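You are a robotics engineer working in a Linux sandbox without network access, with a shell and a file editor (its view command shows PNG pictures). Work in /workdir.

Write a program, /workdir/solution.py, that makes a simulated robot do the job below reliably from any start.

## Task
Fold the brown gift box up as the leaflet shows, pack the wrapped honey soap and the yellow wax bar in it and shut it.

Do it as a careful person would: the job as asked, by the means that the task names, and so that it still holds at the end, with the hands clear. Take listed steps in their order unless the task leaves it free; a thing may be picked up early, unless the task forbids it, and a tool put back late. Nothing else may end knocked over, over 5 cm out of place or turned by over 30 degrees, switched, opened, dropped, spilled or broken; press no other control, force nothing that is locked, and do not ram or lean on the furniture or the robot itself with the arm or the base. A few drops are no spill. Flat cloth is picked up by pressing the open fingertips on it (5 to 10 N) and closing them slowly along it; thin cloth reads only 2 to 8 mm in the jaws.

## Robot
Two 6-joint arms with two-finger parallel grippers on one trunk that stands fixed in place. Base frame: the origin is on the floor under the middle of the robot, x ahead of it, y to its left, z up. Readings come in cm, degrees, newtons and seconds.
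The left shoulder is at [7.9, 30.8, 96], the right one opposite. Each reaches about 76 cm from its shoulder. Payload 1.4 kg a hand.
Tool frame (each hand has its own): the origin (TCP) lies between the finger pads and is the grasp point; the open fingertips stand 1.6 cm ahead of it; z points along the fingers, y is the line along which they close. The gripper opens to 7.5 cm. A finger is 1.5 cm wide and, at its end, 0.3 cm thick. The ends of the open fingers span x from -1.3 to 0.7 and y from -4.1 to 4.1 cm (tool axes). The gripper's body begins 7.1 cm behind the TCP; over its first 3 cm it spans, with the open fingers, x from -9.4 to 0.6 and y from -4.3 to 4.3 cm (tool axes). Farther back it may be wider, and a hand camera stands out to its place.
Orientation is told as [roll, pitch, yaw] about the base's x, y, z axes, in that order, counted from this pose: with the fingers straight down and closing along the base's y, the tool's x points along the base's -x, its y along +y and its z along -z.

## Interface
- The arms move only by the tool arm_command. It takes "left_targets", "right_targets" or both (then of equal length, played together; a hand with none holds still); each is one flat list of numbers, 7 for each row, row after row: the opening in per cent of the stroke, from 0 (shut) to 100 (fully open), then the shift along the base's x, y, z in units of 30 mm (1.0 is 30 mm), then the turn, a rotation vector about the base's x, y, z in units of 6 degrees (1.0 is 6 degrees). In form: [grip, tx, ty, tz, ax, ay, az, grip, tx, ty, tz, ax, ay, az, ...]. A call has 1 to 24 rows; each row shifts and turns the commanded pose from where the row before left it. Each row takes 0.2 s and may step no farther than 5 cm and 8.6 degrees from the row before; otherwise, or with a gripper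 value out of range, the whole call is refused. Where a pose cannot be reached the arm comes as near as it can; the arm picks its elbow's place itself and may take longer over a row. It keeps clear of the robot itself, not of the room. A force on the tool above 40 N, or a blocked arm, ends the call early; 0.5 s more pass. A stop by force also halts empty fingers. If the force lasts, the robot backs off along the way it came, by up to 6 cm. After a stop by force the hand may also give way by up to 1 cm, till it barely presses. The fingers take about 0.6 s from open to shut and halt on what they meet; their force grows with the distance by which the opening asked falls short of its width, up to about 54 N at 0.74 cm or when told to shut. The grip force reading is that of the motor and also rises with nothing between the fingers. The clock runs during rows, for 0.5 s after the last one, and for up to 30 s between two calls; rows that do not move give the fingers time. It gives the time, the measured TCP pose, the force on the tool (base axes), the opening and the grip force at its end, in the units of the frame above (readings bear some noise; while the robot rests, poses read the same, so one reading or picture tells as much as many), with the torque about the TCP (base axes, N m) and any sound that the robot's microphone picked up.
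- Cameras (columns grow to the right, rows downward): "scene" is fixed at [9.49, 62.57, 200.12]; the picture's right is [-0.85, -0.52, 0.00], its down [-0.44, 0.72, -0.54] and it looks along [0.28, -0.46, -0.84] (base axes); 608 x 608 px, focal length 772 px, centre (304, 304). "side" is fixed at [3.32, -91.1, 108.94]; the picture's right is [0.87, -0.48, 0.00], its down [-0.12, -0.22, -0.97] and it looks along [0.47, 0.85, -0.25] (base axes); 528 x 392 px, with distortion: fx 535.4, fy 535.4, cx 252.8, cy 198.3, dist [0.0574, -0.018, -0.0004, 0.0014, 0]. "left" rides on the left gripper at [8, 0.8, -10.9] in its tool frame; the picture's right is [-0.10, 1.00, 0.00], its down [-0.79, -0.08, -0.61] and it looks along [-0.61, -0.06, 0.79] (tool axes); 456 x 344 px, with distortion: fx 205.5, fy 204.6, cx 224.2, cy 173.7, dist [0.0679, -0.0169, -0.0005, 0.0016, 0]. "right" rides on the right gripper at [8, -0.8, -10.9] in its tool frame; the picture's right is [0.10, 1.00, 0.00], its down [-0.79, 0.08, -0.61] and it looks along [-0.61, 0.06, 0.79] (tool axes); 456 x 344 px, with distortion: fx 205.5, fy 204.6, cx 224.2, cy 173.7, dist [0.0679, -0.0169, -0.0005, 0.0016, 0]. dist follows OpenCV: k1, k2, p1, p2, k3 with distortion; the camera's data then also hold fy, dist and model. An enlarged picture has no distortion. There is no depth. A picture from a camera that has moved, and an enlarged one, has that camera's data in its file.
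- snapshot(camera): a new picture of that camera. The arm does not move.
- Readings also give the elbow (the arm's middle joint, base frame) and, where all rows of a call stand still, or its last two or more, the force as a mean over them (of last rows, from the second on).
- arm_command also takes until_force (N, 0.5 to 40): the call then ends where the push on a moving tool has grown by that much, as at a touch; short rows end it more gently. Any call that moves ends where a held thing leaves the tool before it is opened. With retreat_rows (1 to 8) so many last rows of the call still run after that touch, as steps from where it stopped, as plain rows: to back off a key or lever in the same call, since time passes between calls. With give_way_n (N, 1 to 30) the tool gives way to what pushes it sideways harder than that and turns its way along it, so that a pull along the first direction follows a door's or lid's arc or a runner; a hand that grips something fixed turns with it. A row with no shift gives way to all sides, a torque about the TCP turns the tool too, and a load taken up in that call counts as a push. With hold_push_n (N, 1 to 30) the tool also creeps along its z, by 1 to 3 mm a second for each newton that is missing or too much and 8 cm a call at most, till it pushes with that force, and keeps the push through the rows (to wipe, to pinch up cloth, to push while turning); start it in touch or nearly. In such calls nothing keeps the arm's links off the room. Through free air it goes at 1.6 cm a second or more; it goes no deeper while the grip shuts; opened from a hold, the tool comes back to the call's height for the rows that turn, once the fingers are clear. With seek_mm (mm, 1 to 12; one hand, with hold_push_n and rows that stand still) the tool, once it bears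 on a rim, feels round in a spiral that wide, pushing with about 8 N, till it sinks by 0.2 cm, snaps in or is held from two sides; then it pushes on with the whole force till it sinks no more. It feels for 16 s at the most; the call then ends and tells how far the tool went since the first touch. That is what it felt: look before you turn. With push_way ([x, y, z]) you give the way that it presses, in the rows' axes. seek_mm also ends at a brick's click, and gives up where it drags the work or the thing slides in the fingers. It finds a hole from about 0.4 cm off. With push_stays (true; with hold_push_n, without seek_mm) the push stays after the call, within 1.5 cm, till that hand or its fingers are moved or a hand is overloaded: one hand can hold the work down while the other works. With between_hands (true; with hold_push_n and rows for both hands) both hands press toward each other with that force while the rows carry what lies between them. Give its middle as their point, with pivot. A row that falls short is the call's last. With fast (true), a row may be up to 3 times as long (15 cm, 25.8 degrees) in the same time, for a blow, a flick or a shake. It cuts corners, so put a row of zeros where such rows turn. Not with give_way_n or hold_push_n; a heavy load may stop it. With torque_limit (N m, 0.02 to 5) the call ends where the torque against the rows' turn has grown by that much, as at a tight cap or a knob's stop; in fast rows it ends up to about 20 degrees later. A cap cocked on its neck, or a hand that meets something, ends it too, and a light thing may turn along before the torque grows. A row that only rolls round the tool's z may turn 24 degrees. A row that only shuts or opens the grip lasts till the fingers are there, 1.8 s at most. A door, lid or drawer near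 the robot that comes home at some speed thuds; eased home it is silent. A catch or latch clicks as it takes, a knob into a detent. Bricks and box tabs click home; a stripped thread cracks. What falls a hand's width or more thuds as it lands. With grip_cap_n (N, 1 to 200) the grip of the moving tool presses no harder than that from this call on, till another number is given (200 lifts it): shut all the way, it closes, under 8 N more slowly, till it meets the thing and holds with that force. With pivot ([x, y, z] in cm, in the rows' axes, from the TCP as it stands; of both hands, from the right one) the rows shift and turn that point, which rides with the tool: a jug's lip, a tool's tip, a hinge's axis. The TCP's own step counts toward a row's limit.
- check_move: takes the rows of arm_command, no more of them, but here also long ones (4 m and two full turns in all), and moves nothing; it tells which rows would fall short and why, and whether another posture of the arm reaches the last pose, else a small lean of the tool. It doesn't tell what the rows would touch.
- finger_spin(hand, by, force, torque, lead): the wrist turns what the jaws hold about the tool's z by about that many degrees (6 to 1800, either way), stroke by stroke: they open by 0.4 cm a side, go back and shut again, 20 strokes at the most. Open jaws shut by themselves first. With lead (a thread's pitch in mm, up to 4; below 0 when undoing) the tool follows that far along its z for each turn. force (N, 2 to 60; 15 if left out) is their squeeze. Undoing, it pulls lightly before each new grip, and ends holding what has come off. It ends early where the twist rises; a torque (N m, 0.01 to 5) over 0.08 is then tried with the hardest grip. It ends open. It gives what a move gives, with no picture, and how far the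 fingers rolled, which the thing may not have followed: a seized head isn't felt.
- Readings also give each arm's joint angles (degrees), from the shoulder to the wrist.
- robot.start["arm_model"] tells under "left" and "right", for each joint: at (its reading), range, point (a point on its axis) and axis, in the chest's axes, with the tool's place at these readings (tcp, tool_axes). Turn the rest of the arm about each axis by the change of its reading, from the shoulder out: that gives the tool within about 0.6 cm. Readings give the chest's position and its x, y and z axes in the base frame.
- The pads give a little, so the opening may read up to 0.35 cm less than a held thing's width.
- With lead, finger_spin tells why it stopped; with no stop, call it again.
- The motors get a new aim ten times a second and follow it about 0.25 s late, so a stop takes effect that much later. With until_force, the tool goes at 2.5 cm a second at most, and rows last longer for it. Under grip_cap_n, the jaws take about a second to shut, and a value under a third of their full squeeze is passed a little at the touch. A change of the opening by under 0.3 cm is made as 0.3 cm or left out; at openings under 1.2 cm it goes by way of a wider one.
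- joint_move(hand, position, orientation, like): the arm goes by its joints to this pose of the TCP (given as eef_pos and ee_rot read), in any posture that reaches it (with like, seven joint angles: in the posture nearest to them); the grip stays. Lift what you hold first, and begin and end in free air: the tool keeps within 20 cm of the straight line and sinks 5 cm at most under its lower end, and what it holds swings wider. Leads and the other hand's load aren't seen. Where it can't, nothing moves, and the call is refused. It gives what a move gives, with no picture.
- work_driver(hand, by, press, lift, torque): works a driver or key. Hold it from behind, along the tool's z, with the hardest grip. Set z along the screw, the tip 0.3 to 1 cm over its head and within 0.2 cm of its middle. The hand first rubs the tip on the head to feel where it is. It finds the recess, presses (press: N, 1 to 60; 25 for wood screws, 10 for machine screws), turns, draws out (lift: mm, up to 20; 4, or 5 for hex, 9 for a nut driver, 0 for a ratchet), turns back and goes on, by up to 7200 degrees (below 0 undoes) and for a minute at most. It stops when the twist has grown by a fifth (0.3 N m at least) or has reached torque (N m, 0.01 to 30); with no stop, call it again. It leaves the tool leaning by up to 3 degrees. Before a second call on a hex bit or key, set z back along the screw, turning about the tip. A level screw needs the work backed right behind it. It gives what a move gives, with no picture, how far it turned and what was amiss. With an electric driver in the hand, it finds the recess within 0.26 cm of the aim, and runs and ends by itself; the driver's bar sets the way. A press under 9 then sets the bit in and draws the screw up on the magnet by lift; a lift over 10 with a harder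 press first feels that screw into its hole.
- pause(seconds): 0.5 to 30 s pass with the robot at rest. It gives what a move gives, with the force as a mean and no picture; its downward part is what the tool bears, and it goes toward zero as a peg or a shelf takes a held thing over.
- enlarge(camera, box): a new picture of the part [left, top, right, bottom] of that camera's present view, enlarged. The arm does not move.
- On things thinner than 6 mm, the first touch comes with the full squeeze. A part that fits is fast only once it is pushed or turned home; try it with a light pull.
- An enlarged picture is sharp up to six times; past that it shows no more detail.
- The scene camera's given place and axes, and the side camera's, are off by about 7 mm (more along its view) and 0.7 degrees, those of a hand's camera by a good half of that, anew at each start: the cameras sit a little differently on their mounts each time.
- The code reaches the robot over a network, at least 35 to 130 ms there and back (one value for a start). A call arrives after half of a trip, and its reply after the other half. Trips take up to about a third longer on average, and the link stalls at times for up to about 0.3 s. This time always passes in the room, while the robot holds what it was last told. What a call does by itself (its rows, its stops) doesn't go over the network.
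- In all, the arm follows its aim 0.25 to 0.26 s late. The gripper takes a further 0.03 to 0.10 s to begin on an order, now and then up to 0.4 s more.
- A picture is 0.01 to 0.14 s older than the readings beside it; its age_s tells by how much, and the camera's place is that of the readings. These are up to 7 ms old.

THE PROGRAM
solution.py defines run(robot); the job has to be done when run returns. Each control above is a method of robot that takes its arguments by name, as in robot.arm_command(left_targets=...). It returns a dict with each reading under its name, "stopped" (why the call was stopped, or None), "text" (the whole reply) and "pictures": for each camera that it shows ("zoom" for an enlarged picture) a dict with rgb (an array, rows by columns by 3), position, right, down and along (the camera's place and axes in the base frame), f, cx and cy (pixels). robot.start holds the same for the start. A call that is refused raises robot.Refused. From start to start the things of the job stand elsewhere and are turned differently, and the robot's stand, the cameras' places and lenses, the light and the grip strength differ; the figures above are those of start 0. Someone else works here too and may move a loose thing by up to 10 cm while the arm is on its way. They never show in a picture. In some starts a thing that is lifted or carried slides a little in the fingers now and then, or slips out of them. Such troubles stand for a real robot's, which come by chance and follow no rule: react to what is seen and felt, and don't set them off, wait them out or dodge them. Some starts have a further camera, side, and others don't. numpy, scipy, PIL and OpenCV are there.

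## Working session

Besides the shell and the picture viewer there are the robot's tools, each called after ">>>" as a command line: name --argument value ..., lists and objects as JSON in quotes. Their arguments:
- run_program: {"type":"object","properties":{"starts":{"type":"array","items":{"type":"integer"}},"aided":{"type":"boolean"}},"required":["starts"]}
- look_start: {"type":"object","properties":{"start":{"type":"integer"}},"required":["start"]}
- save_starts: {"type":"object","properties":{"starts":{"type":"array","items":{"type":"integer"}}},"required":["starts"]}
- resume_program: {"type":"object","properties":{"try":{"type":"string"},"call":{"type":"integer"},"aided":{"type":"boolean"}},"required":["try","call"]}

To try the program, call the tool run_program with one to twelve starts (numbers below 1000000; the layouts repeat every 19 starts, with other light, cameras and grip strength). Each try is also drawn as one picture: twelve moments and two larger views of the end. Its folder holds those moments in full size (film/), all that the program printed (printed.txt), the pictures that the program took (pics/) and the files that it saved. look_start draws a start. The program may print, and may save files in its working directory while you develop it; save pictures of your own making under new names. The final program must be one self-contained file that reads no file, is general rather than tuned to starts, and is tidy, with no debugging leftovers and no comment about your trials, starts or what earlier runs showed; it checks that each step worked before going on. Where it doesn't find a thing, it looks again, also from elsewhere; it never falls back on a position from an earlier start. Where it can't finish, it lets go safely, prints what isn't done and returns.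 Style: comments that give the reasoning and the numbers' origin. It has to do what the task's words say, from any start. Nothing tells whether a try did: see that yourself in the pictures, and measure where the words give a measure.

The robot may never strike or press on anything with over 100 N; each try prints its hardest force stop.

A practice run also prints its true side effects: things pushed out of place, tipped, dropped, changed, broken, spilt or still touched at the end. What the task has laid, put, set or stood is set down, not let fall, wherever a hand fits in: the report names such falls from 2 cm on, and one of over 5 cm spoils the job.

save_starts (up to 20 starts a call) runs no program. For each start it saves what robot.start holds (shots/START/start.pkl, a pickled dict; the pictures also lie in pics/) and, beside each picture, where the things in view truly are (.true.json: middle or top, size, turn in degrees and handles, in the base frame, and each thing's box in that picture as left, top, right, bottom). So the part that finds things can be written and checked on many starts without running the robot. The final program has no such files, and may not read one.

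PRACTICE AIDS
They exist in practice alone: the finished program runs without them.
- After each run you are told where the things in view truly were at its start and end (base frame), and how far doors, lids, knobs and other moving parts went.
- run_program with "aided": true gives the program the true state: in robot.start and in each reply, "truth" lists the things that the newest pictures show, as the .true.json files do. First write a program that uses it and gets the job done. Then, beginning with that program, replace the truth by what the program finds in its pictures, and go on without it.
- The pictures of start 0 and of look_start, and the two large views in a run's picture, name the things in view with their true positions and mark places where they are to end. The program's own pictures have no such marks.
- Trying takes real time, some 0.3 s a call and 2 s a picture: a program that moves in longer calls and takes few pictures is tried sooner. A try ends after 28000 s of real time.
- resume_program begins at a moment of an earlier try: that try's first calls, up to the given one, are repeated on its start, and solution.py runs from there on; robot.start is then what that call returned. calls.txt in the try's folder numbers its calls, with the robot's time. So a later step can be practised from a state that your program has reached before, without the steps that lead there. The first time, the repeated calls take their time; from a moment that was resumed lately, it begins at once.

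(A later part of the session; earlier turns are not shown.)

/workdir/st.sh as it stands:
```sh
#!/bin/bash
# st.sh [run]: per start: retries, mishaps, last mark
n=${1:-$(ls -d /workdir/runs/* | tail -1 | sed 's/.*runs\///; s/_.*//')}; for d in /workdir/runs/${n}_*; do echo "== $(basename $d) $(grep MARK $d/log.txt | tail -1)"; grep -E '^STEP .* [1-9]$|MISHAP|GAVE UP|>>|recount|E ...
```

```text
truly, parts that move: brown gift box front wall turns from 90 (shut) to 0 (open) degrees: 0 at the start, 0 to 140.3 on the way, 89.3 at the end; brown gift box right front ear turns from 90 (shut) to 0 (open) degrees: -0 at the start, -11.1 to 148 on the way, 89.5 at the end; brown gift box right outer wall turns from 90 (shut) to 0 (open) degrees: -0 at the start, -0 to 90.4 on the way, 89.6 at the end; brown gift box right wall top turns from 90 (shut) to 0 (open) degrees: 0 at the start, 0 to 99.3 on the way, 82.5 at the end; brown gift box left front ear turns from 90 (shut) to 0 (open) degrees: -0 at the start, -11.1 to 145.9 on the way, 89.5 at the end; brown gift box left inner wall turns from 90 (shut) to 0 (open) degrees: 0 at the start, -0.1 to 110.9 on the way, 97.2 at the end; brown gift box left wall top turns from 90 (shut) to 0 (open) degrees: 0 at the start, -0.1 to 99.2 on the way, 82.1 at the end; brown gift box right inner wall turns from 90 (shut) to 0 (open) degrees: 0 at the start, 0 to 111.6 on the way, 96.8 at the end
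Trying to lay the blank out: the box is not to be seen as expected.
Trying to lay the blank out: the box is not to be seen as expected.
The box is folded, packed and shut.

start 315: the program ran to its end; ended at 1125 s after 675 calls; force stops 0; side effects: none; picture: runs/092_start315/film.png
truly, at the start (base frame, cm): brown gift box middle [48.9, 9.2, 74.1], turned 172.0 degrees; wrapped honey soap middle [34.1, 23.1, 75.0], turned -101.0 degrees; brown gift box inside top [48.8, 8.8, 74.3], turned 172.0 degrees; yellow wax bar middle [34.7, -20.4, 74.8], turned -13.0 degrees; brown gift box right front ear middle [38.7, 19.1, 74.1], turned to -0.0 degrees (shut 90.0, open 0.0); brown gift box right inner wall middle [29.6, 11.8, 74.1], turned to 0.0 degrees (shut 90.0, open 0.0); brown gift box right wall top middle [33.0, 11.4, 74.1], turned to 0.0 degrees (shut 90.0, open 0.0); brown gift box right outer wall middle [36.5, 10.9, 74.1], turned to -0.0 degrees (shut 90.0, open 0.0); brown gift box front wall middle [50.0, 17.7, 74.1], turned to 0.0 degrees (shut 90.0, open 0.0); brown gift box right back ear middle [36.5, 2.4, 74.1], turned to 0.0 degrees (shut 90.0, open 0.0); brown gift box back wall middle [47.7, 0.7, 74.1], turned to -0.0 degrees (shut 90.0, open 0.0); brown gift box left front ear middle [61.3, 16.0, 74.1], turned to -0.0 degrees (shut 90.0, open 0.0); brown gift box right lid wing middle [36.2, -6.2, 74.1], turned to 0.0 degrees (shut 90.0, open 0.0); brown gift box tuck flap middle [45.5, -15.5, 74.1], turned to -0.0 degrees (shut 90.0, open 0.0); brown gift box left outer wall middle [61.3, 7.6, 74.1], turned to -0.0 degrees (shut 90.0, open 0.0); brown gift box lid middle [46.6, -7.6, 74.1], turned to -0.0 degrees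 (shut 90.0, open 0.0)
truly, at the end (base frame, cm): brown gift box middle [38.2, -0.1, 74.1], turned -90.0 degrees; wrapped honey soap middle [39.0, 2.4, 75.3], turned 179.0 degrees; brown gift box inside top [38.6, -0.1, 74.3], turned -90.0 degrees; yellow wax bar middle [38.8, -3.6, 75.1], turned 0.0 degrees; brown gift box left wall top middle [38.1, 8.9, 80.5], turned to 81.2 degrees (shut 90.0, open 0.0); brown gift box right wall top middle [38.2, -9.1, 80.5], turned to 83.3 degrees (shut 90.0, open 0.0); brown gift box left outer wall middle [38.1, 9.2, 77.3], turned to 89.6 degrees (shut 90.0, open 0.0); brown gift box left front ear middle [35.1, 8.9, 77.2], turned to 89.5 degrees (shut 90.0, open 0.0); brown gift box right outer wall middle [38.2, -9.5, 77.3], turned to 89.6 degrees (shut 90.0, open 0.0); brown gift box right front ear middle [35.1, -9.1, 77.2], turned to 89.5 degrees (shut 90.0, open 0.0); brown gift box left inner wall middle [38.1, 8.5, 77.5], turned to 98.0 degrees (shut 90.0, open 0.0); brown gift box left back ear middle [41.1, 8.9, 77.1], turned to 89.5 degrees (shut 90.0, open 0.0); brown gift box right inner wall middle [38.2, -8.8, 77.4], turned to 96.0 degrees (shut 90.0, open 0.0); brown gift box left lid wing middle [38.2, 7.7, 77.9], turned to 100.7 degrees (shut 90.0, open 0.0); brown gift box right back ear middle [41.2, -9.1, 77.1], turned to 89.5 degrees (shut 90.0, open 0.0); brown gift box right lid wing middle [38.3, -7.8, 78.0], turned to 102.6 degrees (shut 90.0, open 0.0)
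truly, parts that move: brown gift box right front ear turns from 90 (shut) to 0 (open) degrees: -0 at the start, -7 to 149 on the way, 89.5 at the end; brown gift box right inner wall turns from 90 (shut) to 0 (open) degrees: 0 at the start, 0 to 110.9 on the way, 96 at the end; brown gift box right wall top turns from 90 (shut) to 0 (open) degrees: 0 at the start, 0 to 99.2 on the way, 83.3 at the end; brown gift box right outer wall turns from 90 (shut) to 0 (open) degrees: -0 at the start, -0.6 to 90.4 on the way, 89.6 at the end; brown gift box front wall turns from 90 (shut) to 0 (open) degrees: 0 at the start, 0 to 138.3 on the way, 89.2 at the end; brown gift box right back ear turns from 90 (shut) to 0 (open) degrees: 0 at the start, -21.4 to 140.8 on the way, 89.5 at the end; brown gift box back wall turns from 90 (shut) to 0 (open) degrees: -0 at the start, -0.1 to 144.1 on the way, 91.2 at the end; brown gift box left front ear turns from 90 (shut) to 0 (open) degrees: -0 at the start, -7 to 146.6 on the way, 89.5 at the end
The box is folded, packed and shut.

start 316: the program ran to its end; ended at 1171 s after 707 calls; force stops 0; side effects: none; picture: runs/092_start316/film.png
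truly, at the start (base frame, cm): brown gift box middle [36.1, 12.3, 74.1], turned 79.0 degrees; wrapped honey soap middle [51.8, 46.3, 75.0], turned 100.0 degrees; brown gift box inside top [35.7, 12.4, 74.3], turned 79.0 degrees; yellow wax bar middle [45.2, -20.5, 74.8], turned 93.0 degrees; brown gift box right lid wing middle [21.5, 26.0, 74.1], turned to 0.0 degrees (shut 90.0, open 0.0); brown gift box right inner wall middle [39.9, 31.4, 74.1], turned to 0.0 degrees (shut 90.0, open 0.0); brown gift box right back ear middle [30.1, 25.1, 74.1], turned to 0.0 degrees (shut 90.0, open 0.0); brown gift box right wall top middle [39.2, 28.0, 74.1], turned to 0.0 degrees (shut 90.0, open 0.0); brown gift box right outer wall middle [38.6, 24.6, 74.1], turned to -0.0 degrees (shut 90.0, open 0.0); brown gift box left inner wall middle [32.3, -6.7, 74.1], turned to 0.0 degrees (shut 90.0, open 0.0); brown gift box tuck flap middle [11.6, 17.2, 74.1], turned to -0.0 degrees (shut 90.0, open 0.0)
truly, at the end (base frame, cm): brown gift box middle [37.7, -0.3, 74.1], turned -91.0 degrees; wrapped honey soap middle [38.3, 2.3, 75.3], turned 178.0 degrees; brown gift box inside top [38.1, -0.3, 74.3], turned -91.0 degrees; yellow wax bar middle [38.6, -3.8, 75.1], turned 179.0 degrees; brown gift box right wall top middle [37.7, -9.3, 80.5], turned to 83.0 degrees (shut 90.0, open 0.0); brown gift box left wall top middle [37.8, 8.7, 80.5], turned to 81.9 degrees (shut 90.0, open 0.0); brown gift box right outer wall middle [37.7, -9.7, 77.3], turned to 89.6 degrees (shut 90.0, open 0.0); brown gift box right front ear middle [34.6, -9.3, 77.2], turned to 89.5 degrees (shut 90.0, open 0.0); brown gift box left outer wall middle [37.8, 9.0, 77.3], turned to 89.6 degrees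 (shut 90.0, open 0.0); brown gift box left front ear middle [34.8, 8.7, 77.2], turned to 89.5 degrees (shut 90.0, open 0.0); brown gift box right inner wall middle [37.7, -9.0, 77.4], turned to 96.3 degrees (shut 90.0, open 0.0); brown gift box left inner wall middle [37.8, 8.3, 77.4], turned to 97.3 degrees (shut 90.0, open 0.0); brown gift box right back ear middle [40.6, -9.4, 77.1], turned to 89.5 degrees (shut 90.0, open 0.0); brown gift box right lid wing middle [37.8, -8.0, 78.0], turned to 103.0 degrees (shut 90.0, open 0.0); brown gift box left back ear middle [40.8, 8.7, 77.1], turned to 89.5 degrees (shut 90.0, open 0.0); brown gift box left lid wing middle [37.9, 7.4, 78.0], turned to 103.0 degrees (shut 90.0, open 0.0)
truly, parts that move: brown gift box right lid wing turns from 90 (shut) to 0 (open) degrees: 0 at the start, 0 to 172 on the way, 103 at the end; brown gift box right inner wall turns from 90 (shut) to 0 (open) degrees: 0 at the start, 0 to 111.4 on the way, 96.3 at the end; brown gift box right back ear turns from 90 (shut) to 0 (open) degrees: 0 at the start, -27.6 to 142.5 on the way, 89.5 at the end; brown gift box right wall top turns from 90 (shut) to 0 (open) degrees: 0 at the start, -0.1 to 99 on the way, 83 at the end; brown gift box right outer wall turns from 90 (shut) to 0 (open) degrees: -0 at the start, -0 to 90.4 on the way, 89.6 at the end; brown gift box left inner wall turns from 90 (shut) to 0 (open) degrees: 0 at the start, -0.1 to 106.3 on the way, 97.3 at the end; brown gift box tuck flap turns from 90 (shut) to 0 (open) degrees: -0 at the start, -0 to 115.2 on the way, 88.2 at the end; brown gift box right front ear turns from 90 (shut) to 0 (open) degrees: -0 at the start, -9.1 to 146.1 on the way, 89.5 at the end
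The box is folded, packed and shut.

start 317: the program ran to its end; ended at 1119 s after 652 calls; force stops 0; side effects: none; picture: runs/092_start317/film.png
truly, at the start (base frame, cm): brown gift box middle [44.0, 3.5, 74.1], turned -138.0 degrees; wrapped honey soap middle [61.5, 36.3, 75.0], turned -55.0 degrees; brown gift box inside top [44.2, 3.2, 74.3], turned -138.0 degrees; yellow wax bar middle [34.6, -28.5, 74.8], turned 78.0 degrees; brown gift box front wall middle [38.2, 9.8, 74.1], turned to 0.0 degrees (shut 90.0, open 0.0); brown gift box left front ear middle [46.7, 17.4, 74.1], turned to -0.0 degrees (shut 90.0, open 0.0); brown gift box right front ear middle [29.9, 2.1, 74.1], turned to -0.0 degrees (shut 90.0, open 0.0); brown gift box left outer wall middle [53.2, 12.0, 74.1], turned to -0.0 degrees (shut 90.0, open 0.0); brown gift box right inner wall middle [29.6, -9.5, 74.1], turned to 0.0 degrees (shut 90.0, open 0.0); brown gift box right wall top middle [32.1, -7.2, 74.1], turned to 0.0 degrees (shut 90.0, open 0.0); brown gift box right outer wall middle [34.7, -4.9, 74.1], turned to -0.0 degrees (shut 90.0, open 0.0); brown gift box left wall top middle [55.8, 14.3, 74.1], turned to 0.0 degrees (shut 90.0, open 0.0); brown gift box left inner wall middle [58.3, 16.6, 74.1], turned to 0.0 degrees (shut 90.0, open 0.0); brown gift box right back ear middle [41.2, -10.3, 74.1], turned to 0.0 degrees (shut 90.0, open 0.0); brown gift box back wall middle [49.7, -2.8, 74.1], turned to -0.0 degrees (shut 90.0, open 0.0); brown gift box left back ear middle [58.0, 5.0, 74.1], turned to 0.0 degrees (shut 90.0, open 0.0)
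truly, at the end (base frame, cm): brown gift box middle [37.4, -0.2, 74.1], turned -89.0 degrees; wrapped honey soap middle [37.7, 2.5, 75.3], turned 0.0 degrees; brown gift box inside top [37.8, -0.2, 74.3], turned -89.0 degrees; yellow wax bar middle [38.2, -3.8, 75.1], turned 0.0 degrees; brown gift box left wall top middle [37.3, 8.8, 80.5], turned to 84.0 degrees (shut 90.0, open 0.0); brown gift box right wall top middle [37.5, -9.2, 80.5], turned to 82.4 degrees (shut 90.0, open 0.0); brown gift box left outer wall middle [37.3, 9.2, 77.3], turned to 89.6 degrees (shut 90.0, open 0.0); brown gift box right outer wall middle [37.5, -9.5, 77.3], turned to 89.6 degrees (shut 90.0, open 0.0); brown gift box left front ear middle [34.3, 8.8, 77.2], turned to 89.5 degrees (shut 90.0, open 0.0); brown gift box right front ear middle [34.5, -9.2, 77.2], turned to 89.5 degrees (shut 90.0, open 0.0); brown gift box left inner wall middle [37.3, 8.5, 77.4], turned to 95.3 degrees (shut 90.0, open 0.0); brown gift box right inner wall middle [37.5, -8.8, 77.4], turned to 96.9 degrees (shut 90.0, open 0.0); brown gift box left back ear middle [40.3, 8.9, 77.1], turned to 89.5 degrees (shut 90.0, open 0.0); brown gift box right back ear middle [40.5, -9.2, 77.1], turned to 89.5 degrees (shut 90.0, open 0.0); brown gift box left lid wing middle [37.5, 7.6, 77.9], turned to 101.1 degrees (shut 90.0, open 0.0); brown gift box right lid wing middle [37.6, -7.9, 78.0], turned to 102.1 degrees (shut 90.0, open 0.0)
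truly, parts that move: brown gift box front wall turns from 90 (shut) to 0 (open) degrees: 0 at the start, 0 to 137.7 on the way, 89.2 at the end; brown gift box left front ear turns from 90 (shut) to 0 (open) degrees: -0 at the start, -5.7 to 145.7 on the way, 89.5 at the end; brown gift box right front ear turns from 90 (shut) to 0 (open) degrees: -0 at the start, -5.7 to 149.4 on the way, 89.5 at the end; brown gift box left outer wall turns from 90 (shut) to 0 (open) degrees: -0 at the start, -0 to 90.4 on the way, 89.6 at the end; brown gift box right inner wall turns from 90 (shut) to 0 (open) degrees: 0 at the start, 0 to 111.9 on the way, 96.9 at the end; brown gift box right wall top turns from 90 (shut) to 0 (open) degrees: 0 at the start, -0.1 to 98.7 on the way, 82.4 at the end; brown gift box right outer wall turns from 90 (shut) to 0 (open) degrees: -0 at the start, -0 to 90.4 on the way, 89.6 at the end; brown gift box left wall top turns from 90 (shut) to 0 (open) degrees: 0 at the start, 0 to 98.8 on the way, 84 at the end
The box is folded, packed and shut.

start 318: the program ran to its end; ended at 1148 s after 691 calls; force stops 0; side effects: none; picture: runs/092_start318/film.png
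truly, at the start (base frame, cm): brown gift box middle [45.1, 11.7, 74.1], turned 143.0 degrees; wrapped honey soap middle [39.2, 34.0, 75.0], turned -14.0 degrees; brown gift box inside top [44.9, 11.4, 74.3], turned 143.0 degrees; yellow wax bar middle [34.3, -22.4, 74.8], turned 87.0 degrees; brown gift box right wall top middle [32.4, 21.4, 74.1], turned to 0.0 degrees (shut 90.0, open 0.0); brown gift box tuck flap middle [30.0, -8.2, 74.1], turned to -0.0 degrees (shut 90.0, open 0.0); brown gift box right outer wall middle [35.2, 19.3, 74.1], turned to -0.0 degrees (shut 90.0, open 0.0); brown gift box right inner wall middle [29.7, 23.5, 74.1], turned to 0.0 degrees (shut 90.0, open 0.0); brown gift box lid middle [34.9, -1.8, 74.1], turned to -0.0 degrees (shut 90.0, open 0.0); brown gift box right front ear middle [41.2, 25.3, 74.1], turned to -0.0 degrees (shut 90.0, open 0.0); brown gift box right back ear middle [31.0, 11.9, 74.1], turned to 0.0 degrees (shut 90.0, open 0.0); brown gift box right lid wing middle [26.5, 4.6, 74.1], turned to 0.0 degrees (shut 90.0, open 0.0); brown gift box left lid wing middle [43.2, -8.2, 74.1], turned to 0.0 degrees (shut 90.0, open 0.0); brown gift box back wall middle [39.9, 4.9, 74.1], turned to -0.0 degrees (shut 90.0, open 0.0); brown gift box front wall middle [50.3, 18.5, 74.1], turned to 0.0 degrees (shut 90.0, open 0.0); brown gift box left back ear middle [49.1, -1.9, 74.1], turned to 0.0 degrees (shut 90.0, open 0.0)
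truly, at the end (base frame, cm): brown gift box middle [37.9, 0.6, 74.1], turned -90.0 degrees; wrapped honey soap middle [38.2, 3.3, 75.3], turned 0.0 degrees; brown gift box inside top [38.3, 0.6, 74.3], turned -90.0 degrees; yellow wax bar middle [38.1, -2.9, 75.1], turned 3.0 degrees; brown gift box left wall top middle [38.0, 9.6, 80.5], turned to 82.4 degrees (shut 90.0, open 0.0); brown gift box right wall top middle [37.9, -8.4, 80.5], turned to 83.0 degrees (shut 90.0, open 0.0); brown gift box left outer wall middle [38.0, 10.0, 77.3], turned to 89.6 degrees (shut 90.0, open 0.0); brown gift box left front ear middle [34.9, 9.6, 77.2], turned to 89.5 degrees (shut 90.0, open 0.0); brown gift box left inner wall middle [37.9, 9.2, 77.4], turned to 96.9 degrees (shut 90.0, open 0.0); brown gift box right outer wall middle [37.9, -8.7, 77.3], turned to 89.6 degrees (shut 90.0, open 0.0); brown gift box left back ear middle [40.9, 9.6, 77.1], turned to 89.5 degrees (shut 90.0, open 0.0); brown gift box right front ear middle [34.8, -8.4, 77.2], turned to 89.5 degrees (shut 90.0, open 0.0); brown gift box left lid wing middle [38.1, 8.4, 77.9], turned to 100.9 degrees (shut 90.0, open 0.0); brown gift box right inner wall middle [37.9, -8.0, 77.4], turned to 96.3 degrees (shut 90.0, open 0.0); brown gift box right back ear middle [40.8, -8.4, 77.1], turned to 89.5 degrees (shut 90.0, open 0.0); brown gift box right lid wing middle [38.0, -7.1, 77.9], turned to 101.8 degrees (shut 90.0, open 0.0)
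truly, parts that move: brown gift box right wall top turns from 90 (shut) to 0 (open) degrees: 0 at the start, -0.1 to 98.7 on the way, 83 at the end; brown gift box tuck flap turns from 90 (shut) to 0 (open) degrees: -0 at the start, -0 to 115.2 on the way, 88.2 at the end; brown gift box right outer wall turns from 90 (shut) to 0 (open) degrees: -0 at the start, -0 to 90.4 on the way, 89.6 at the end; brown gift box right inner wall turns from 90 (shut) to 0 (open) degrees: 0 at the start, 0 to 109.4 on the way, 96.3 at the end; brown gift box lid turns from 90 (shut) to 0 (open) degrees: -0 at the start, -4.7 to 91.4 on the way, 91.4 at the end; brown gift box right front ear turns from 90 (shut) to 0 (open) degrees: -0 at the start, -2.8 to 146 on the way, 89.5 at the end; brown gift box right back ear turns from 90 (shut) to 0 (open) degrees: 0 at the start, -21.5 to 139.9 on the way, 89.5 at the end; brown gift box right lid wing turns from 90 (shut) to 0 (open) degrees: 0 at the start, 0 to 170.1 on the way, 101.8 at the end
The box is folded, packed and shut.

start 302: the program ran to its end; ended at 1055 s after 717 calls; force stops 0; side effects: none; picture: runs/092_start302/film.png
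truly, at the start (base frame, cm): brown gift box middle [42.2, -5.4, 74.1], turned -156.0 degrees; wrapped honey soap middle [45.5, 31.0, 75.0], turned 53.0 degrees; brown gift box inside top [42.4, -5.7, 74.3], turned -156.0 degrees; yellow wax bar middle [37.3, -38.2, 74.8], turned -165.0 degrees; brown gift box front wall middle [38.7, 2.4, 74.1], turned to 0.0 degrees (shut 90.0, open 0.0); brown gift box right front ear middle [28.4, -2.4, 74.1], turned to -0.0 degrees (shut 90.0, open 0.0); brown gift box right wall top middle [27.7, -12.0, 74.1], turned to -0.0 degrees (shut 90.0, open 0.0); brown gift box right outer wall middle [30.8, -10.5, 74.1], turned to -0.0 degrees (shut 90.0, open 0.0); brown gift box right inner wall middle [24.5, -13.4, 74.1], turned to -0.0 degrees (shut 90.0, open 0.0); brown gift box right back ear middle [35.3, -17.7, 74.1], turned to 0.0 degrees (shut 90.0, open 0.0); brown gift box left front ear middle [49.1, 7.0, 74.1], turned to -0.0 degrees (shut 90.0, open 0.0); brown gift box right lid wing middle [39.6, -25.2, 74.1], turned to 0.0 degrees (shut 90.0, open 0.0); brown gift box back wall middle [45.8, -13.2, 74.1], turned to -0.0 degrees (shut 90.0, open 0.0); brown gift box left outer wall middle [53.6, -0.2, 74.1], turned to -0.0 degrees (shut 90.0, open 0.0); brown gift box lid middle [49.2, -20.8, 74.1], turned to -0.0 degrees (shut 90.0, open 0.0); brown gift box left wall top middle [56.8, 1.2, 74.1], turned to 0.0 degrees (shut 90.0, open 0.0)
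truly, at the end (base frame, cm): brown gift box middle [57.1, 13.8, 74.2], turned -115.0 degrees; wrapped honey soap middle [56.0, 11.9, 75.4], turned -24.0 degrees; brown gift box inside top [57.4, 13.7, 74.3], turned -115.0 degrees; yellow wax bar middle [53.5, 8.2, 75.2], turned 156.0 degrees; brown gift box tuck flap middle [52.2, 16.1, 88.2], turned to 14.8 degrees (shut 90.0, open 0.0); brown gift box front wall middle [52.2, 16.1, 77.3], turned to 90.1 degrees (shut 90.0, open 0.0); brown gift box left front ear middle [58.1, 23.3, 77.2], turned to 89.5 degrees (shut 90.0, open 0.0); brown gift box left wall top middle [60.8, 22.0, 80.5], turned to 82.7 degrees (shut 90.0, open 0.0); brown gift box left lid wing middle [62.9, 22.7, 84.3], turned to -16.0 degrees (shut 90.0, open 0.0); brown gift box left inner wall middle [60.7, 21.7, 77.4], turned to 96.6 degrees (shut 90.0, open 0.0); brown gift box left outer wall middle [61.0, 22.3, 77.3], turned to 89.6 degrees (shut 90.0, open 0.0); brown gift box lid middle [58.2, 13.3, 83.8], turned to 49.5 degrees (shut 90.0, open 0.0); brown gift box left back ear middle [63.5, 20.8, 77.1], turned to 89.5 degrees (shut 90.0, open 0.0); brown gift box right front ear middle [50.6, 6.9, 77.2], turned to 89.5 degrees (shut 90.0, open 0.0); brown gift box right wall top middle [53.3, 5.6, 80.4], turned to 95.0 degrees (shut 90.0, open 0.0); brown gift box right lid wing middle [53.9, 3.7, 84.0], turned to -6.1 degrees (shut 90.0, open 0.0)
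truly, parts that move: brown gift box front wall turns from 90 (shut) to 0 (open) degrees: 0 at the start, 0 to 139.1 on the way, 90.1 at the end; brown gift box right front ear turns from 90 (shut) to 0 (open) degrees: -0 at the start, -8.6 to 148 on the way, 89.5 at the end; brown gift box right wall top turns from 90 (shut) to 0 (open) degrees: -0 at the start, -0.1 to 98.7 on the way, 95 at the end; brown gift box right outer wall turns from 90 (shut) to 0 (open) degrees: -0 at the start, -0.6 to 90.4 on the way, 89.6 at the end; brown gift box right inner wall turns from 90 (shut) to 0 (open) degrees: -0 at the start, -0.1 to 111.8 on the way, 84.4 at the end; brown gift box right back ear turns from 90 (shut) to 0 (open) degrees: 0 at the start, -23.1 to 141.9 on the way, 89.5 at the end; brown gift box left front ear turns from 90 (shut) to 0 (open) degrees: -0 at the start, -8.6 to 147.7 on the way, 89.5 at the end; brown gift box right lid wing turns from 90 (shut) to 0 (open) degrees: 0 at the start, -22.8 to 19.5 on the way, -6.1 at the end
Trying to pack the soap and the wax bar: the move was stopped: stopped in row 4 (left hand): the arm was blocked (hand on something outside); the commanded pose is now the measured one.
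Trying to pack the soap and the wax bar: the fingers missed the card.
Trying to pack the soap and the wax bar: the box is not to be seen as expected.
Not done: could not pack the soap and the wax bar; the steps after that were left undone.

start 311: the program ran to its end; ended at 1093 s after 667 calls; force stops 0; side effects: none; picture: runs/092_start311/film.png
truly, at the start (base frame, cm): brown gift box middle [45.3, 1.1, 74.1], turned -137.0 degrees; wrapped honey soap middle [45.3, 24.6, 75.0], turned 4.0 degrees; brown gift box inside top [45.6, 0.8, 74.3], turned -137.0 degrees; yellow wax bar middle [41.9, -31.4, 74.8], turned 127.0 degrees; brown gift box right inner wall middle [31.2, -12.2, 74.1], turned to 0.0 degrees (shut 90.0, open 0.0); brown gift box right wall top middle [33.7, -9.9, 74.1], turned to 0.0 degrees (shut 90.0, open 0.0); brown gift box right back ear middle [42.8, -12.8, 74.1], turned to 0.0 degrees (shut 90.0, open 0.0); brown gift box right outer wall middle [36.2, -7.5, 74.1], turned to -0.0 degrees (shut 90.0, open 0.0); brown gift box right lid wing middle [49.3, -18.4, 74.1], turned to 0.0 degrees (shut 90.0, open 0.0); brown gift box right front ear middle [31.3, -0.6, 74.1], turned to -0.0 degrees (shut 90.0, open 0.0); brown gift box back wall middle [51.2, -5.1, 74.1], turned to -0.0 degrees (shut 90.0, open 0.0); brown gift box lid middle [56.9, -11.2, 74.1], turned to -0.0 degrees (shut 90.0, open 0.0); brown gift box front wall middle [39.5, 7.3, 74.1], turned to 0.0 degrees (shut 90.0, open 0.0); brown gift box tuck flap middle [62.4, -17.0, 74.1], turned to -0.0 degrees (shut 90.0, open 0.0); brown gift box left back ear middle [59.4, 2.8, 74.1], turned to 0.0 degrees (shut 90.0, open 0.0); brown gift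 box left lid wing middle [64.6, -4.0, 74.1], turned to 0.0 degrees (shut 90.0, open 0.0)
truly, at the end (base frame, cm): brown gift box middle [36.0, 0.8, 74.1], turned -90.0 degrees; wrapped honey soap middle [36.4, 3.5, 75.3], turned -1.0 degrees; brown gift box inside top [36.4, 0.8, 74.3], turned -90.0 degrees; yellow wax bar middle [36.6, -2.7, 75.1], turned 178.0 degrees; brown gift box left wall top middle [36.1, 9.9, 80.5], turned to 81.5 degrees (shut 90.0, open 0.0); brown gift box right wall top middle [36.0, -8.2, 80.5], turned to 83.6 degrees (shut 90.0, open 0.0); brown gift box left outer wall middle [36.1, 10.2, 77.3], turned to 89.6 degrees (shut 90.0, open 0.0); brown gift box left front ear middle [33.0, 9.9, 77.2], turned to 89.5 degrees (shut 90.0, open 0.0); brown gift box left inner wall middle [36.1, 9.5, 77.5], turned to 97.7 degrees (shut 90.0, open 0.0); brown gift box right outer wall middle [36.0, -8.5, 77.3], turned to 89.6 degrees (shut 90.0, open 0.0); brown gift box left back ear middle [39.0, 9.8, 77.1], turned to 89.5 degrees (shut 90.0, open 0.0); brown gift box right front ear middle [32.9, -8.2, 77.2], turned to 89.5 degrees (shut 90.0, open 0.0); brown gift box left lid wing middle [36.2, 8.5, 78.0], turned to 102.2 degrees (shut 90.0, open 0.0); brown gift box right inner wall middle [36.0, -7.8, 77.4], turned to 95.7 degrees (shut 90.0, open 0.0); brown gift box right back ear middle [38.9, -8.2, 77.1], turned to 89.5 degrees (shut 90.0, open 0.0); brown gift box right lid wing middle [36.1, -6.9, 78.0], turned to 102.6 degrees (shut 90.0, open 0.0)
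truly, parts that move: brown gift box right inner wall turns from 90 (shut) to 0 (open) degrees: 0 at the start, 0 to 110.4 on the way, 95.7 at the end; brown gift box right wall top turns from 90 (shut) to 0 (open) degrees: 0 at the start, -0.1 to 98.9 on the way, 83.6 at the end; brown gift box right back ear turns from 90 (shut) to 0 (open) degrees: 0 at the start, -23.2 to 141 on the way, 89.5 at the end; brown gift box right outer wall turns from 90 (shut) to 0 (open) degrees: -0 at the start, -0.6 to 90.4 on the way, 89.6 at the end; brown gift box right lid wing turns from 90 (shut) to 0 (open) degrees: 0 at the start, 0 to 171.8 on the way, 102.6 at the end; brown gift box right front ear turns from 90 (shut) to 0 (open) degrees: -0 at the start, -7.1 to 149.4 on the way, 89.5 at the end; brown gift box back wall turns from 90 (shut) to 0 (open) degrees: -0 at the start, -0.1 to 144.8 on the way, 91.2 at the end; brown gift box lid turns from 90 (shut) to 0 (open) degrees: -0 at the start, -4.9 to 91.4 on the way, 91.4 at the end
The box is folded, packed and shut.

start 100: the program ran to its end; ended at 1122 s after 682 calls; force stops 0; side effects: none; picture: runs/092_start100/film.png
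truly, at the start (base frame, cm): brown gift box middle [55.5, 0.4, 74.1], turned 64.0 degrees; wrapped honey soap middle [54.9, 22.2, 75.0], turned 21.0 degrees; brown gift box inside top [55.1, 0.5, 74.3], turned 64.0 degrees; yellow wax bar middle [42.7, -31.6, 74.8], turned 129.0 degrees; brown gift box left inner wall middle [47.0, -17.1, 74.1], turned to 0.0 degrees (shut 90.0, open 0.0); brown gift box left wall top middle [48.5, -14.0, 74.1], turned to 0.0 degrees (shut 90.0, open 0.0); brown gift box left back ear middle [42.9, -6.2, 74.1], turned to 0.0 degrees (shut 90.0, open 0.0); brown gift box left lid wing middle [35.6, -1.7, 74.1], turned to 0.0 degrees (shut 90.0, open 0.0); brown gift box left outer wall middle [50.0, -10.9, 74.1], turned to -0.0 degrees (shut 90.0, open 0.0); brown gift box left front ear middle [58.1, -13.5, 74.1], turned to -0.0 degrees (shut 90.0, open 0.0); brown gift box back wall middle [47.8, 4.1, 74.1], turned to -0.0 degrees (shut 90.0, open 0.0); brown gift box lid middle [40.2, 7.8, 74.1], turned to -0.0 degrees (shut 90.0, open 0.0); brown gift box tuck flap middle [33.0, 11.3, 74.1], turned to -0.0 degrees (shut 90.0, open 0.0); brown gift box front wall middle [63.1, -3.3, 74.1], turned to 0.0 degrees (shut 90.0, open 0.0); brown gift box right lid wing middle [44.8, 17.2, 74.1], turned to 0.0 degrees (shut 90.0, open 0.0); brown gift box right back ear middle [52.9, 14.3, 74.1], turned to 0.0 degrees (shut 90.0, open 0.0)
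truly, at the end (base frame, cm): brown gift box middle [35.8, 1.0, 74.1], turned -89.0 degrees; wrapped honey soap middle [36.1, 3.7, 75.3], turned 1.0 degrees; brown gift box inside top [36.2, 1.0, 74.3], turned -89.0 degrees; yellow wax bar middle [35.8, -2.7, 75.1], turned -179.0 degrees; brown gift box left wall top middle [35.5, 10.0, 80.5], turned to 81.9 degrees (shut 90.0, open 0.0); brown gift box right wall top middle [36.0, -8.0, 80.5], turned to 83.6 degrees (shut 90.0, open 0.0); brown gift box left outer wall middle [35.5, 10.3, 77.3], turned to 89.6 degrees (shut 90.0, open 0.0); brown gift box left front ear middle [32.5, 9.9, 77.2], turned to 89.5 degrees (shut 90.0, open 0.0); brown gift box left inner wall middle [35.5, 9.6, 77.4], turned to 97.4 degrees (shut 90.0, open 0.0); brown gift box left back ear middle [38.5, 10.1, 77.1], turned to 89.5 degrees (shut 90.0, open 0.0); brown gift box right outer wall middle [36.0, -8.4, 77.3], turned to 89.6 degrees (shut 90.0, open 0.0); brown gift box left lid wing middle [35.7, 8.7, 77.9], turned to 101.3 degrees (shut 90.0, open 0.0); brown gift box right front ear middle [32.9, -8.1, 77.2], turned to 89.5 degrees (shut 90.0, open 0.0); brown gift box right inner wall middle [36.0, -7.7, 77.4], turned to 95.8 degrees (shut 90.0, open 0.0); brown gift box right back ear middle [39.0, -8.0, 77.1], turned to 89.5 degrees (shut 90.0, open 0.0); brown gift box right lid wing middle [36.1, -6.8, 77.9], turned to 101.6 degrees (shut 90.0, open 0.0)
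truly, parts that move: brown gift box left inner wall turns from 90 (shut) to 0 (open) degrees: 0 at the start, 0 to 106.2 on the way, 97.4 at the end; brown gift box left wall top turns from 90 (shut) to 0 (open) degrees: 0 at the start, 0 to 99.4 on the way, 81.9 at the end; brown gift box left back ear turns from 90 (shut) to 0 (open) degrees: 0 at the start, -20.2 to 139.5 on the way, 89.5 at the end; brown gift box left lid wing turns from 90 (shut) to 0 (open) degrees: 0 at the start, 0 to 169.2 on the way, 101.3 at the end; brown gift box left outer wall turns from 90 (shut) to 0 (open) degrees: -0 at the start, -0.5 to 90.4 on the way, 89.6 at the end; brown gift box left front ear turns from 90 (shut) to 0 (open) degrees: -0 at the start, -8.3 to 148.4 on the way, 89.5 at the end; brown gift box back wall turns from 90 (shut) to 0 (open) degrees: -0 at the start, -0.1 to 143.7 on the way, 91.1 at the end; brown gift box lid turns from 90 (shut) to 0 (open) degrees: -0 at the start, -4.8 to 91.4 on the way, 91.4 at the end
The box is folded, packed and shut.
```

```bash
cd /workdir; ./st.sh; tail -70 runs/092_start302/log.txt | cut -c1-220
```

```text
== 092_start100 MARK shut call 682 t 1121.80 cpu 47
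STEP pack the soap and the wax bar 1
PEEK end 682 35.8 1.0 -89.0 0.0 Rwi=102 Lwi=101
== 092_start302 MARK tray call 469 t 775.40 cpu 42
STEP pack the soap and the wax bar 1
STEP pack the soap and the wax bar 2
  >> 559 stopped in row 4 (left hand): the arm was blocked (hand on something outside); the commanded pose is now the measured one
MISHAP 559 the move was stopped: stopped in row 4 (left hand): the arm was blocked (hand on something outside); the commanded pose is now the measured one
recount left 0.2 0.1 2.0
recount right -0.2 -0.3 0.0
STEP pack the soap and the wax bar 3
  >> 599 stopped in row 1 (left hand): the held thing left the tool; the commanded pose is now the measured one
MISHAP 601 the fingers missed the card
recount left 0.3 -0.4 0.5
recount right -0.0 -0.0 -0.1
STEP pack the soap and the wax bar 4
  >> 635 the right forearm leant on something, up to 11 N
  >> 636 the right forearm leant on something, up to 5 N
  >> 637 the right forearm leant on something, up to 5 N
  >> 638 the right forearm leant on something, up to 5 N
MISHAP 641 the box is not to be seen as expected
  >> 645 the right forearm leant on something, up to 4 N
  >> 646 the right forearm leant on something, up to 4 N
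STEP pack the soap and the wax bar 5
STEP pack the soap and the wax bar 6
GAVE UP pack the soap and the wax bar
== 092_start311 MARK shut call 667 t 1093.30 cpu 51
STEP pack the soap and the wax bar 1
PEEK end 667 36.0 0.8 -90.0 0.0 Rwi=103 Lwi=102
== 092_start312 MARK shut call 637 t 1070.40 cpu 50
STEP pack the soap and the wax bar 1
PEEK end 637 38.8 0.0 -89.0 0.0 Rwi=103 Lwi=102
== 092_start313 MARK shut call 662 t 1155.50 cpu 49
STEP pack the soap and the wax bar 1
PEEK end 662 37.1 0.5 -90.0 0.0 Rwi=102 Lwi=102
== 092_start314 MARK shut call 803 t 1299.70 cpu 78
MISHAP 85 the box is not to be seen as expected
STEP lay the blank out 1
MISHAP 178 the box is not to be seen as expected
STEP lay the blank out 2
STEP pack the soap and the wax bar 1
PEEK end 803 38.6 0.8 -88.0 0.0 Rwi=103 Lwi=102
== 092_start315 MARK shut call 675 t 1125.10 cpu 52
STEP pack the soap and the wax bar 1
PEEK end 675 38.2 -0.1 -90.0 0.0 Rwi=103 Lwi=101
== 092_start316 MARK shut call 707 t 1170.80 cpu 55
STEP pack the soap and the wax bar 1
PEEK end 707 37.7 -0.3 -91.0 0.0 Rwi=103 Lwi=103
== 092_start317 MARK shut call 652 t 1118.50 cpu 46
STEP pack the soap and the wax bar 1
PEEK end 652 37.4 -0.2 -89.0 0.0 Rwi=102 Lwi=101
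== 092_start318 MARK shut call 691 t 1147.40 cpu 52
STEP pack the soap and the wax bar 1
STEP pack the soap and the wax bar 2
PEEK end 691 37.9 0.6 -90.0 0.0 Rwi=102 Lwi=101
fit163 c587 lrs q0.97/399 box 36.3 3.7 -49 (err 0.1 0.2 0) tuck=22[24]
bar165 c589 soap slr q0.55 at 36.3 6.3 1.3 24 (err 0.3 0.8 -0.1 -16)
bar166 c589 soap slr q0.24 at 33.2 4.4 1.3 32 (err -2.8 -1.1 -0.1 -8)
bar167 c589 soap slr q0.41 at 32.9 10.0 1.3 44 (err -3.1 4.5 -0.1 4)
bar168 c589 soap lrs q0.28 at 37.6 -3.0 1.3 133 (err 1.6 -8.5 -0.1 -87)
bar169 c589 soap s q0.00 at 42.9 -2.3 1.3 -1 (err 6.9 -7.8 -0.1 -41)
bar171 c590 soap l q0.00 at 45.6 0.7 1.0 -34 (err 9.6 -4.8 -0.2 -74)
bar172 c590 soap l q0.00 at 40.2 -4.4 1.3 -40 (err 4.2 -9.9 0.0 -80)
bar173 c590 soap l q0.00 at 41.8 3.7 1.3 -30 (err 5.8 -1.8 0.0 -70)
bar174 c590 soap l q0.09 at 33.7 -8.7 1.0 155 (err -2.3 -14.2 -0.2 -65)
bar175 c590 soap l q0.43 at 35.0 9.9 1.0 142 (err -1.0 4.4 -0.2 -78)
bar177 c593 soap s q0.48 at 48.2 -13.3 1.0 72 (err 12.2 -18.8 -0.2 32)
bar178 c593 soap s q0.83 at 47.2 0.5 1.0 105 (err 11.2 -5.0 -0.2 65)
bar180 c595 wax  slr q0.25 at 30.4 0.3 0.8 128 (err -9.1 -0.7 -0.4 89)
bar181 c595 wax  slr q0.22 at 35.1 -5.9 0.8 128 (err -4.4 -6.9 -0.4 89)
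bar182 c595 wax  slr q0.66 at 42.8 -2.2 1.1 55 (err 3.3 -3.2 -0.1 16)
bar183 c595 wax  slr q0.41 at 43.0 -3.3 0.8 60 (err 3.5 -4.3 -0.4 21)
bar184 c595 wax  slr q0.52 at 38.1 5.8 1.1 -28 (err -1.4 4.8 -0.1 -67)
STEP pack the soap and the wax bar 3
  >> 599 stopped in row 1 (left hand): the held thing left the tool; the commanded pose is now the measured one
MISHAP 601 the fingers missed the card
PEEK mishap 604 37.6 -11.5 -40.0 2.0 front=90 back=91 tuck=20 Rbaea=90 Rin=98 Lfrea=90 Lbaea=90 Lou=90 Lto=81 Lin=98 Lwi=-5
recount left 0.3 -0.4 0.5
recount right -0.0 -0.0 -0.1
fit185 c614 lrs q0.12/369 box 38.7 3.1 -50 (err 7.1 6.8 -5) lid=10[-0]
fit186 c614 lrs q0.97/260 box 31.6 -3.7 -45 (err -0.0 0.0 -0) lid=1[-0]
bar188 c617 soap l q0.00 at 45.2 1.1 1.0 -34 (err 12.8 6.2 -0.2 -74)
bar190 c620 soap s q0.87 at 48.8 -8.3 1.0 95 (err 16.4 -3.2 -0.2 55)
fit191 c626 lrs q0.98/251 box 30.8 -4.1 -41 (err 0.0 0.2 0)
bar193 c628 wax  srl q0.47 at 36.8 -4.9 1.1 -35 (err 1.8 3.9 -0.1 -83)
bar194 c628 wax  slr q0.67 at 32.6 -3.7 1.1 -2 (err -2.4 5.1 -0.1 -50)
bar195 c628 wax  srl q0.36 at 37.8 -8.3 1.1 119 (err 2.8 0.5 -0.1 71)
bar196 c628 wax  slr q0.63 at 32.9 -5.0 1.1 1 (err -2.1 3.8 -0.1 -47)
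bar197 c628 wax  slr q0.02 at 33.4 -12.8 1.1 4 (err -1.6 -4.0 -0.1 -44)
STEP pack the soap and the wax bar 4
  >> 635 the right forearm leant on something, up to 11 N
  >> 636 the right forearm leant on something, up to 5 N
  >> 637 the right forearm leant on something, up to 5 N
  >> 638 the right forearm leant on something, up to 5 N
fit198 c641 lrs q0.56/265 box 37.6 4.1 -85 (err -0.2 2.1 1 tilt 8)
fit199 c641 lrs q0.56/265 box 37.6 4.1 -85 (err -0.2 2.1 1 tilt 8)
fit200 c641 lrs q0.56/265 box 37.6 4.1 -85 (err -0.2 2.1 1 tilt 8)
MISHAP 641 the box is not to be seen as expected
PEEK mishap 644 37.9 2.0 -86.0 8.0 front=90 back=91 lid=4 Rfrea=90 Rbaea=90 Rou=90 Rto=81 Rin=98 Lfrea=90 Lto=81 Lin=98
  >> 645 the right forearm leant on something, up to 4 N
  >> 646 the right forearm leant on something, up to 4 N
fit201 c655 lrs q0.97/419 box 37.8 2.5 -86 (err -0.1 0.3 0)
bar203 c658 soap r q0.00 at 42.9 -3.4 1.0 23 (err 5.3 -4.2 -0.2 23)
bar204 c658 soap r q0.00 at 37.5 1.7 1.3 -8 (err -0.1 0.9 0.0 -8)
bar206 c661 soap s q0.80 at 48.5 -9.6 1.0 86 (err 10.9 -10.4 -0.2 86)
bar207 c661 soap s q0.83 at 47.2 0.4 1.0 103 (err 9.6 -0.4 -0.2 -77)
fit208 c667 lrs q0.96/658 box 38.0 2.4 -86 (err 0.1 0.2 0)
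bar210 c669 wax  slr q0.67 at 37.9 -5.9 1.1 6 (err 0.2 -2.1 0.0 4)
bar211 c669 wax  slr q0.43 at 36.3 -6.0 1.1 175 (err -1.4 -2.2 0.0 -7)
bar212 c669 wax  slr q0.39 at 34.0 -0.9 1.1 84 (err -3.7 2.9 0.0 82)
bar213 c669 wax  lrs q0.44 at 35.8 -8.9 0.8 99 (err -1.9 -5.1 -0.2 -83)
bar214 c669 wax  slr q0.22 at 38.1 9.3 1.1 26 (err 0.4 13.1 0.0 24)
STEP pack the soap and the wax bar 5
fit215 c682 lrs q0.98/474 box 38.0 0.0 -90 (err 0.1 0.1 -0)
fit216 c689 lrs q0.97/439 box 37.9 0.2 -90 (err -0.0 0.3 0)
bar218 c695 soap l q0.00 at 41.8 -9.0 1.3 153 (err 1.6 -2.2 0.0 12)
bar219 c695 soap l q0.00 at 53.7 10.6 1.0 -1 (err 13.5 17.4 -0.2 38)
bar220 c695 soap l q0.00 at 55.2 11.5 1.0 11 (err 15.0 18.3 -0.2 50)
bar222 c698 soap s q0.48 at 48.2 -11.8 1.0 78 (err 8.0 -5.0 -0.2 -63)
bar223 c698 soap s q0.85 at 47.2 -0.0 1.0 108 (err 7.0 6.8 -0.2 -33)
STEP pack the soap and the wax bar 6
bar225 c707 soap r q0.00 at 32.0 -5.3 1.0 7 (err -24.0 -17.2 -0.4 31)
bar227 c710 soap s q0.81 at 48.5 -11.0 1.0 88 (err -7.5 -22.9 -0.4 -68)
GAVE UP pack the soap and the wax bar
END calls 717 cpu 58
```

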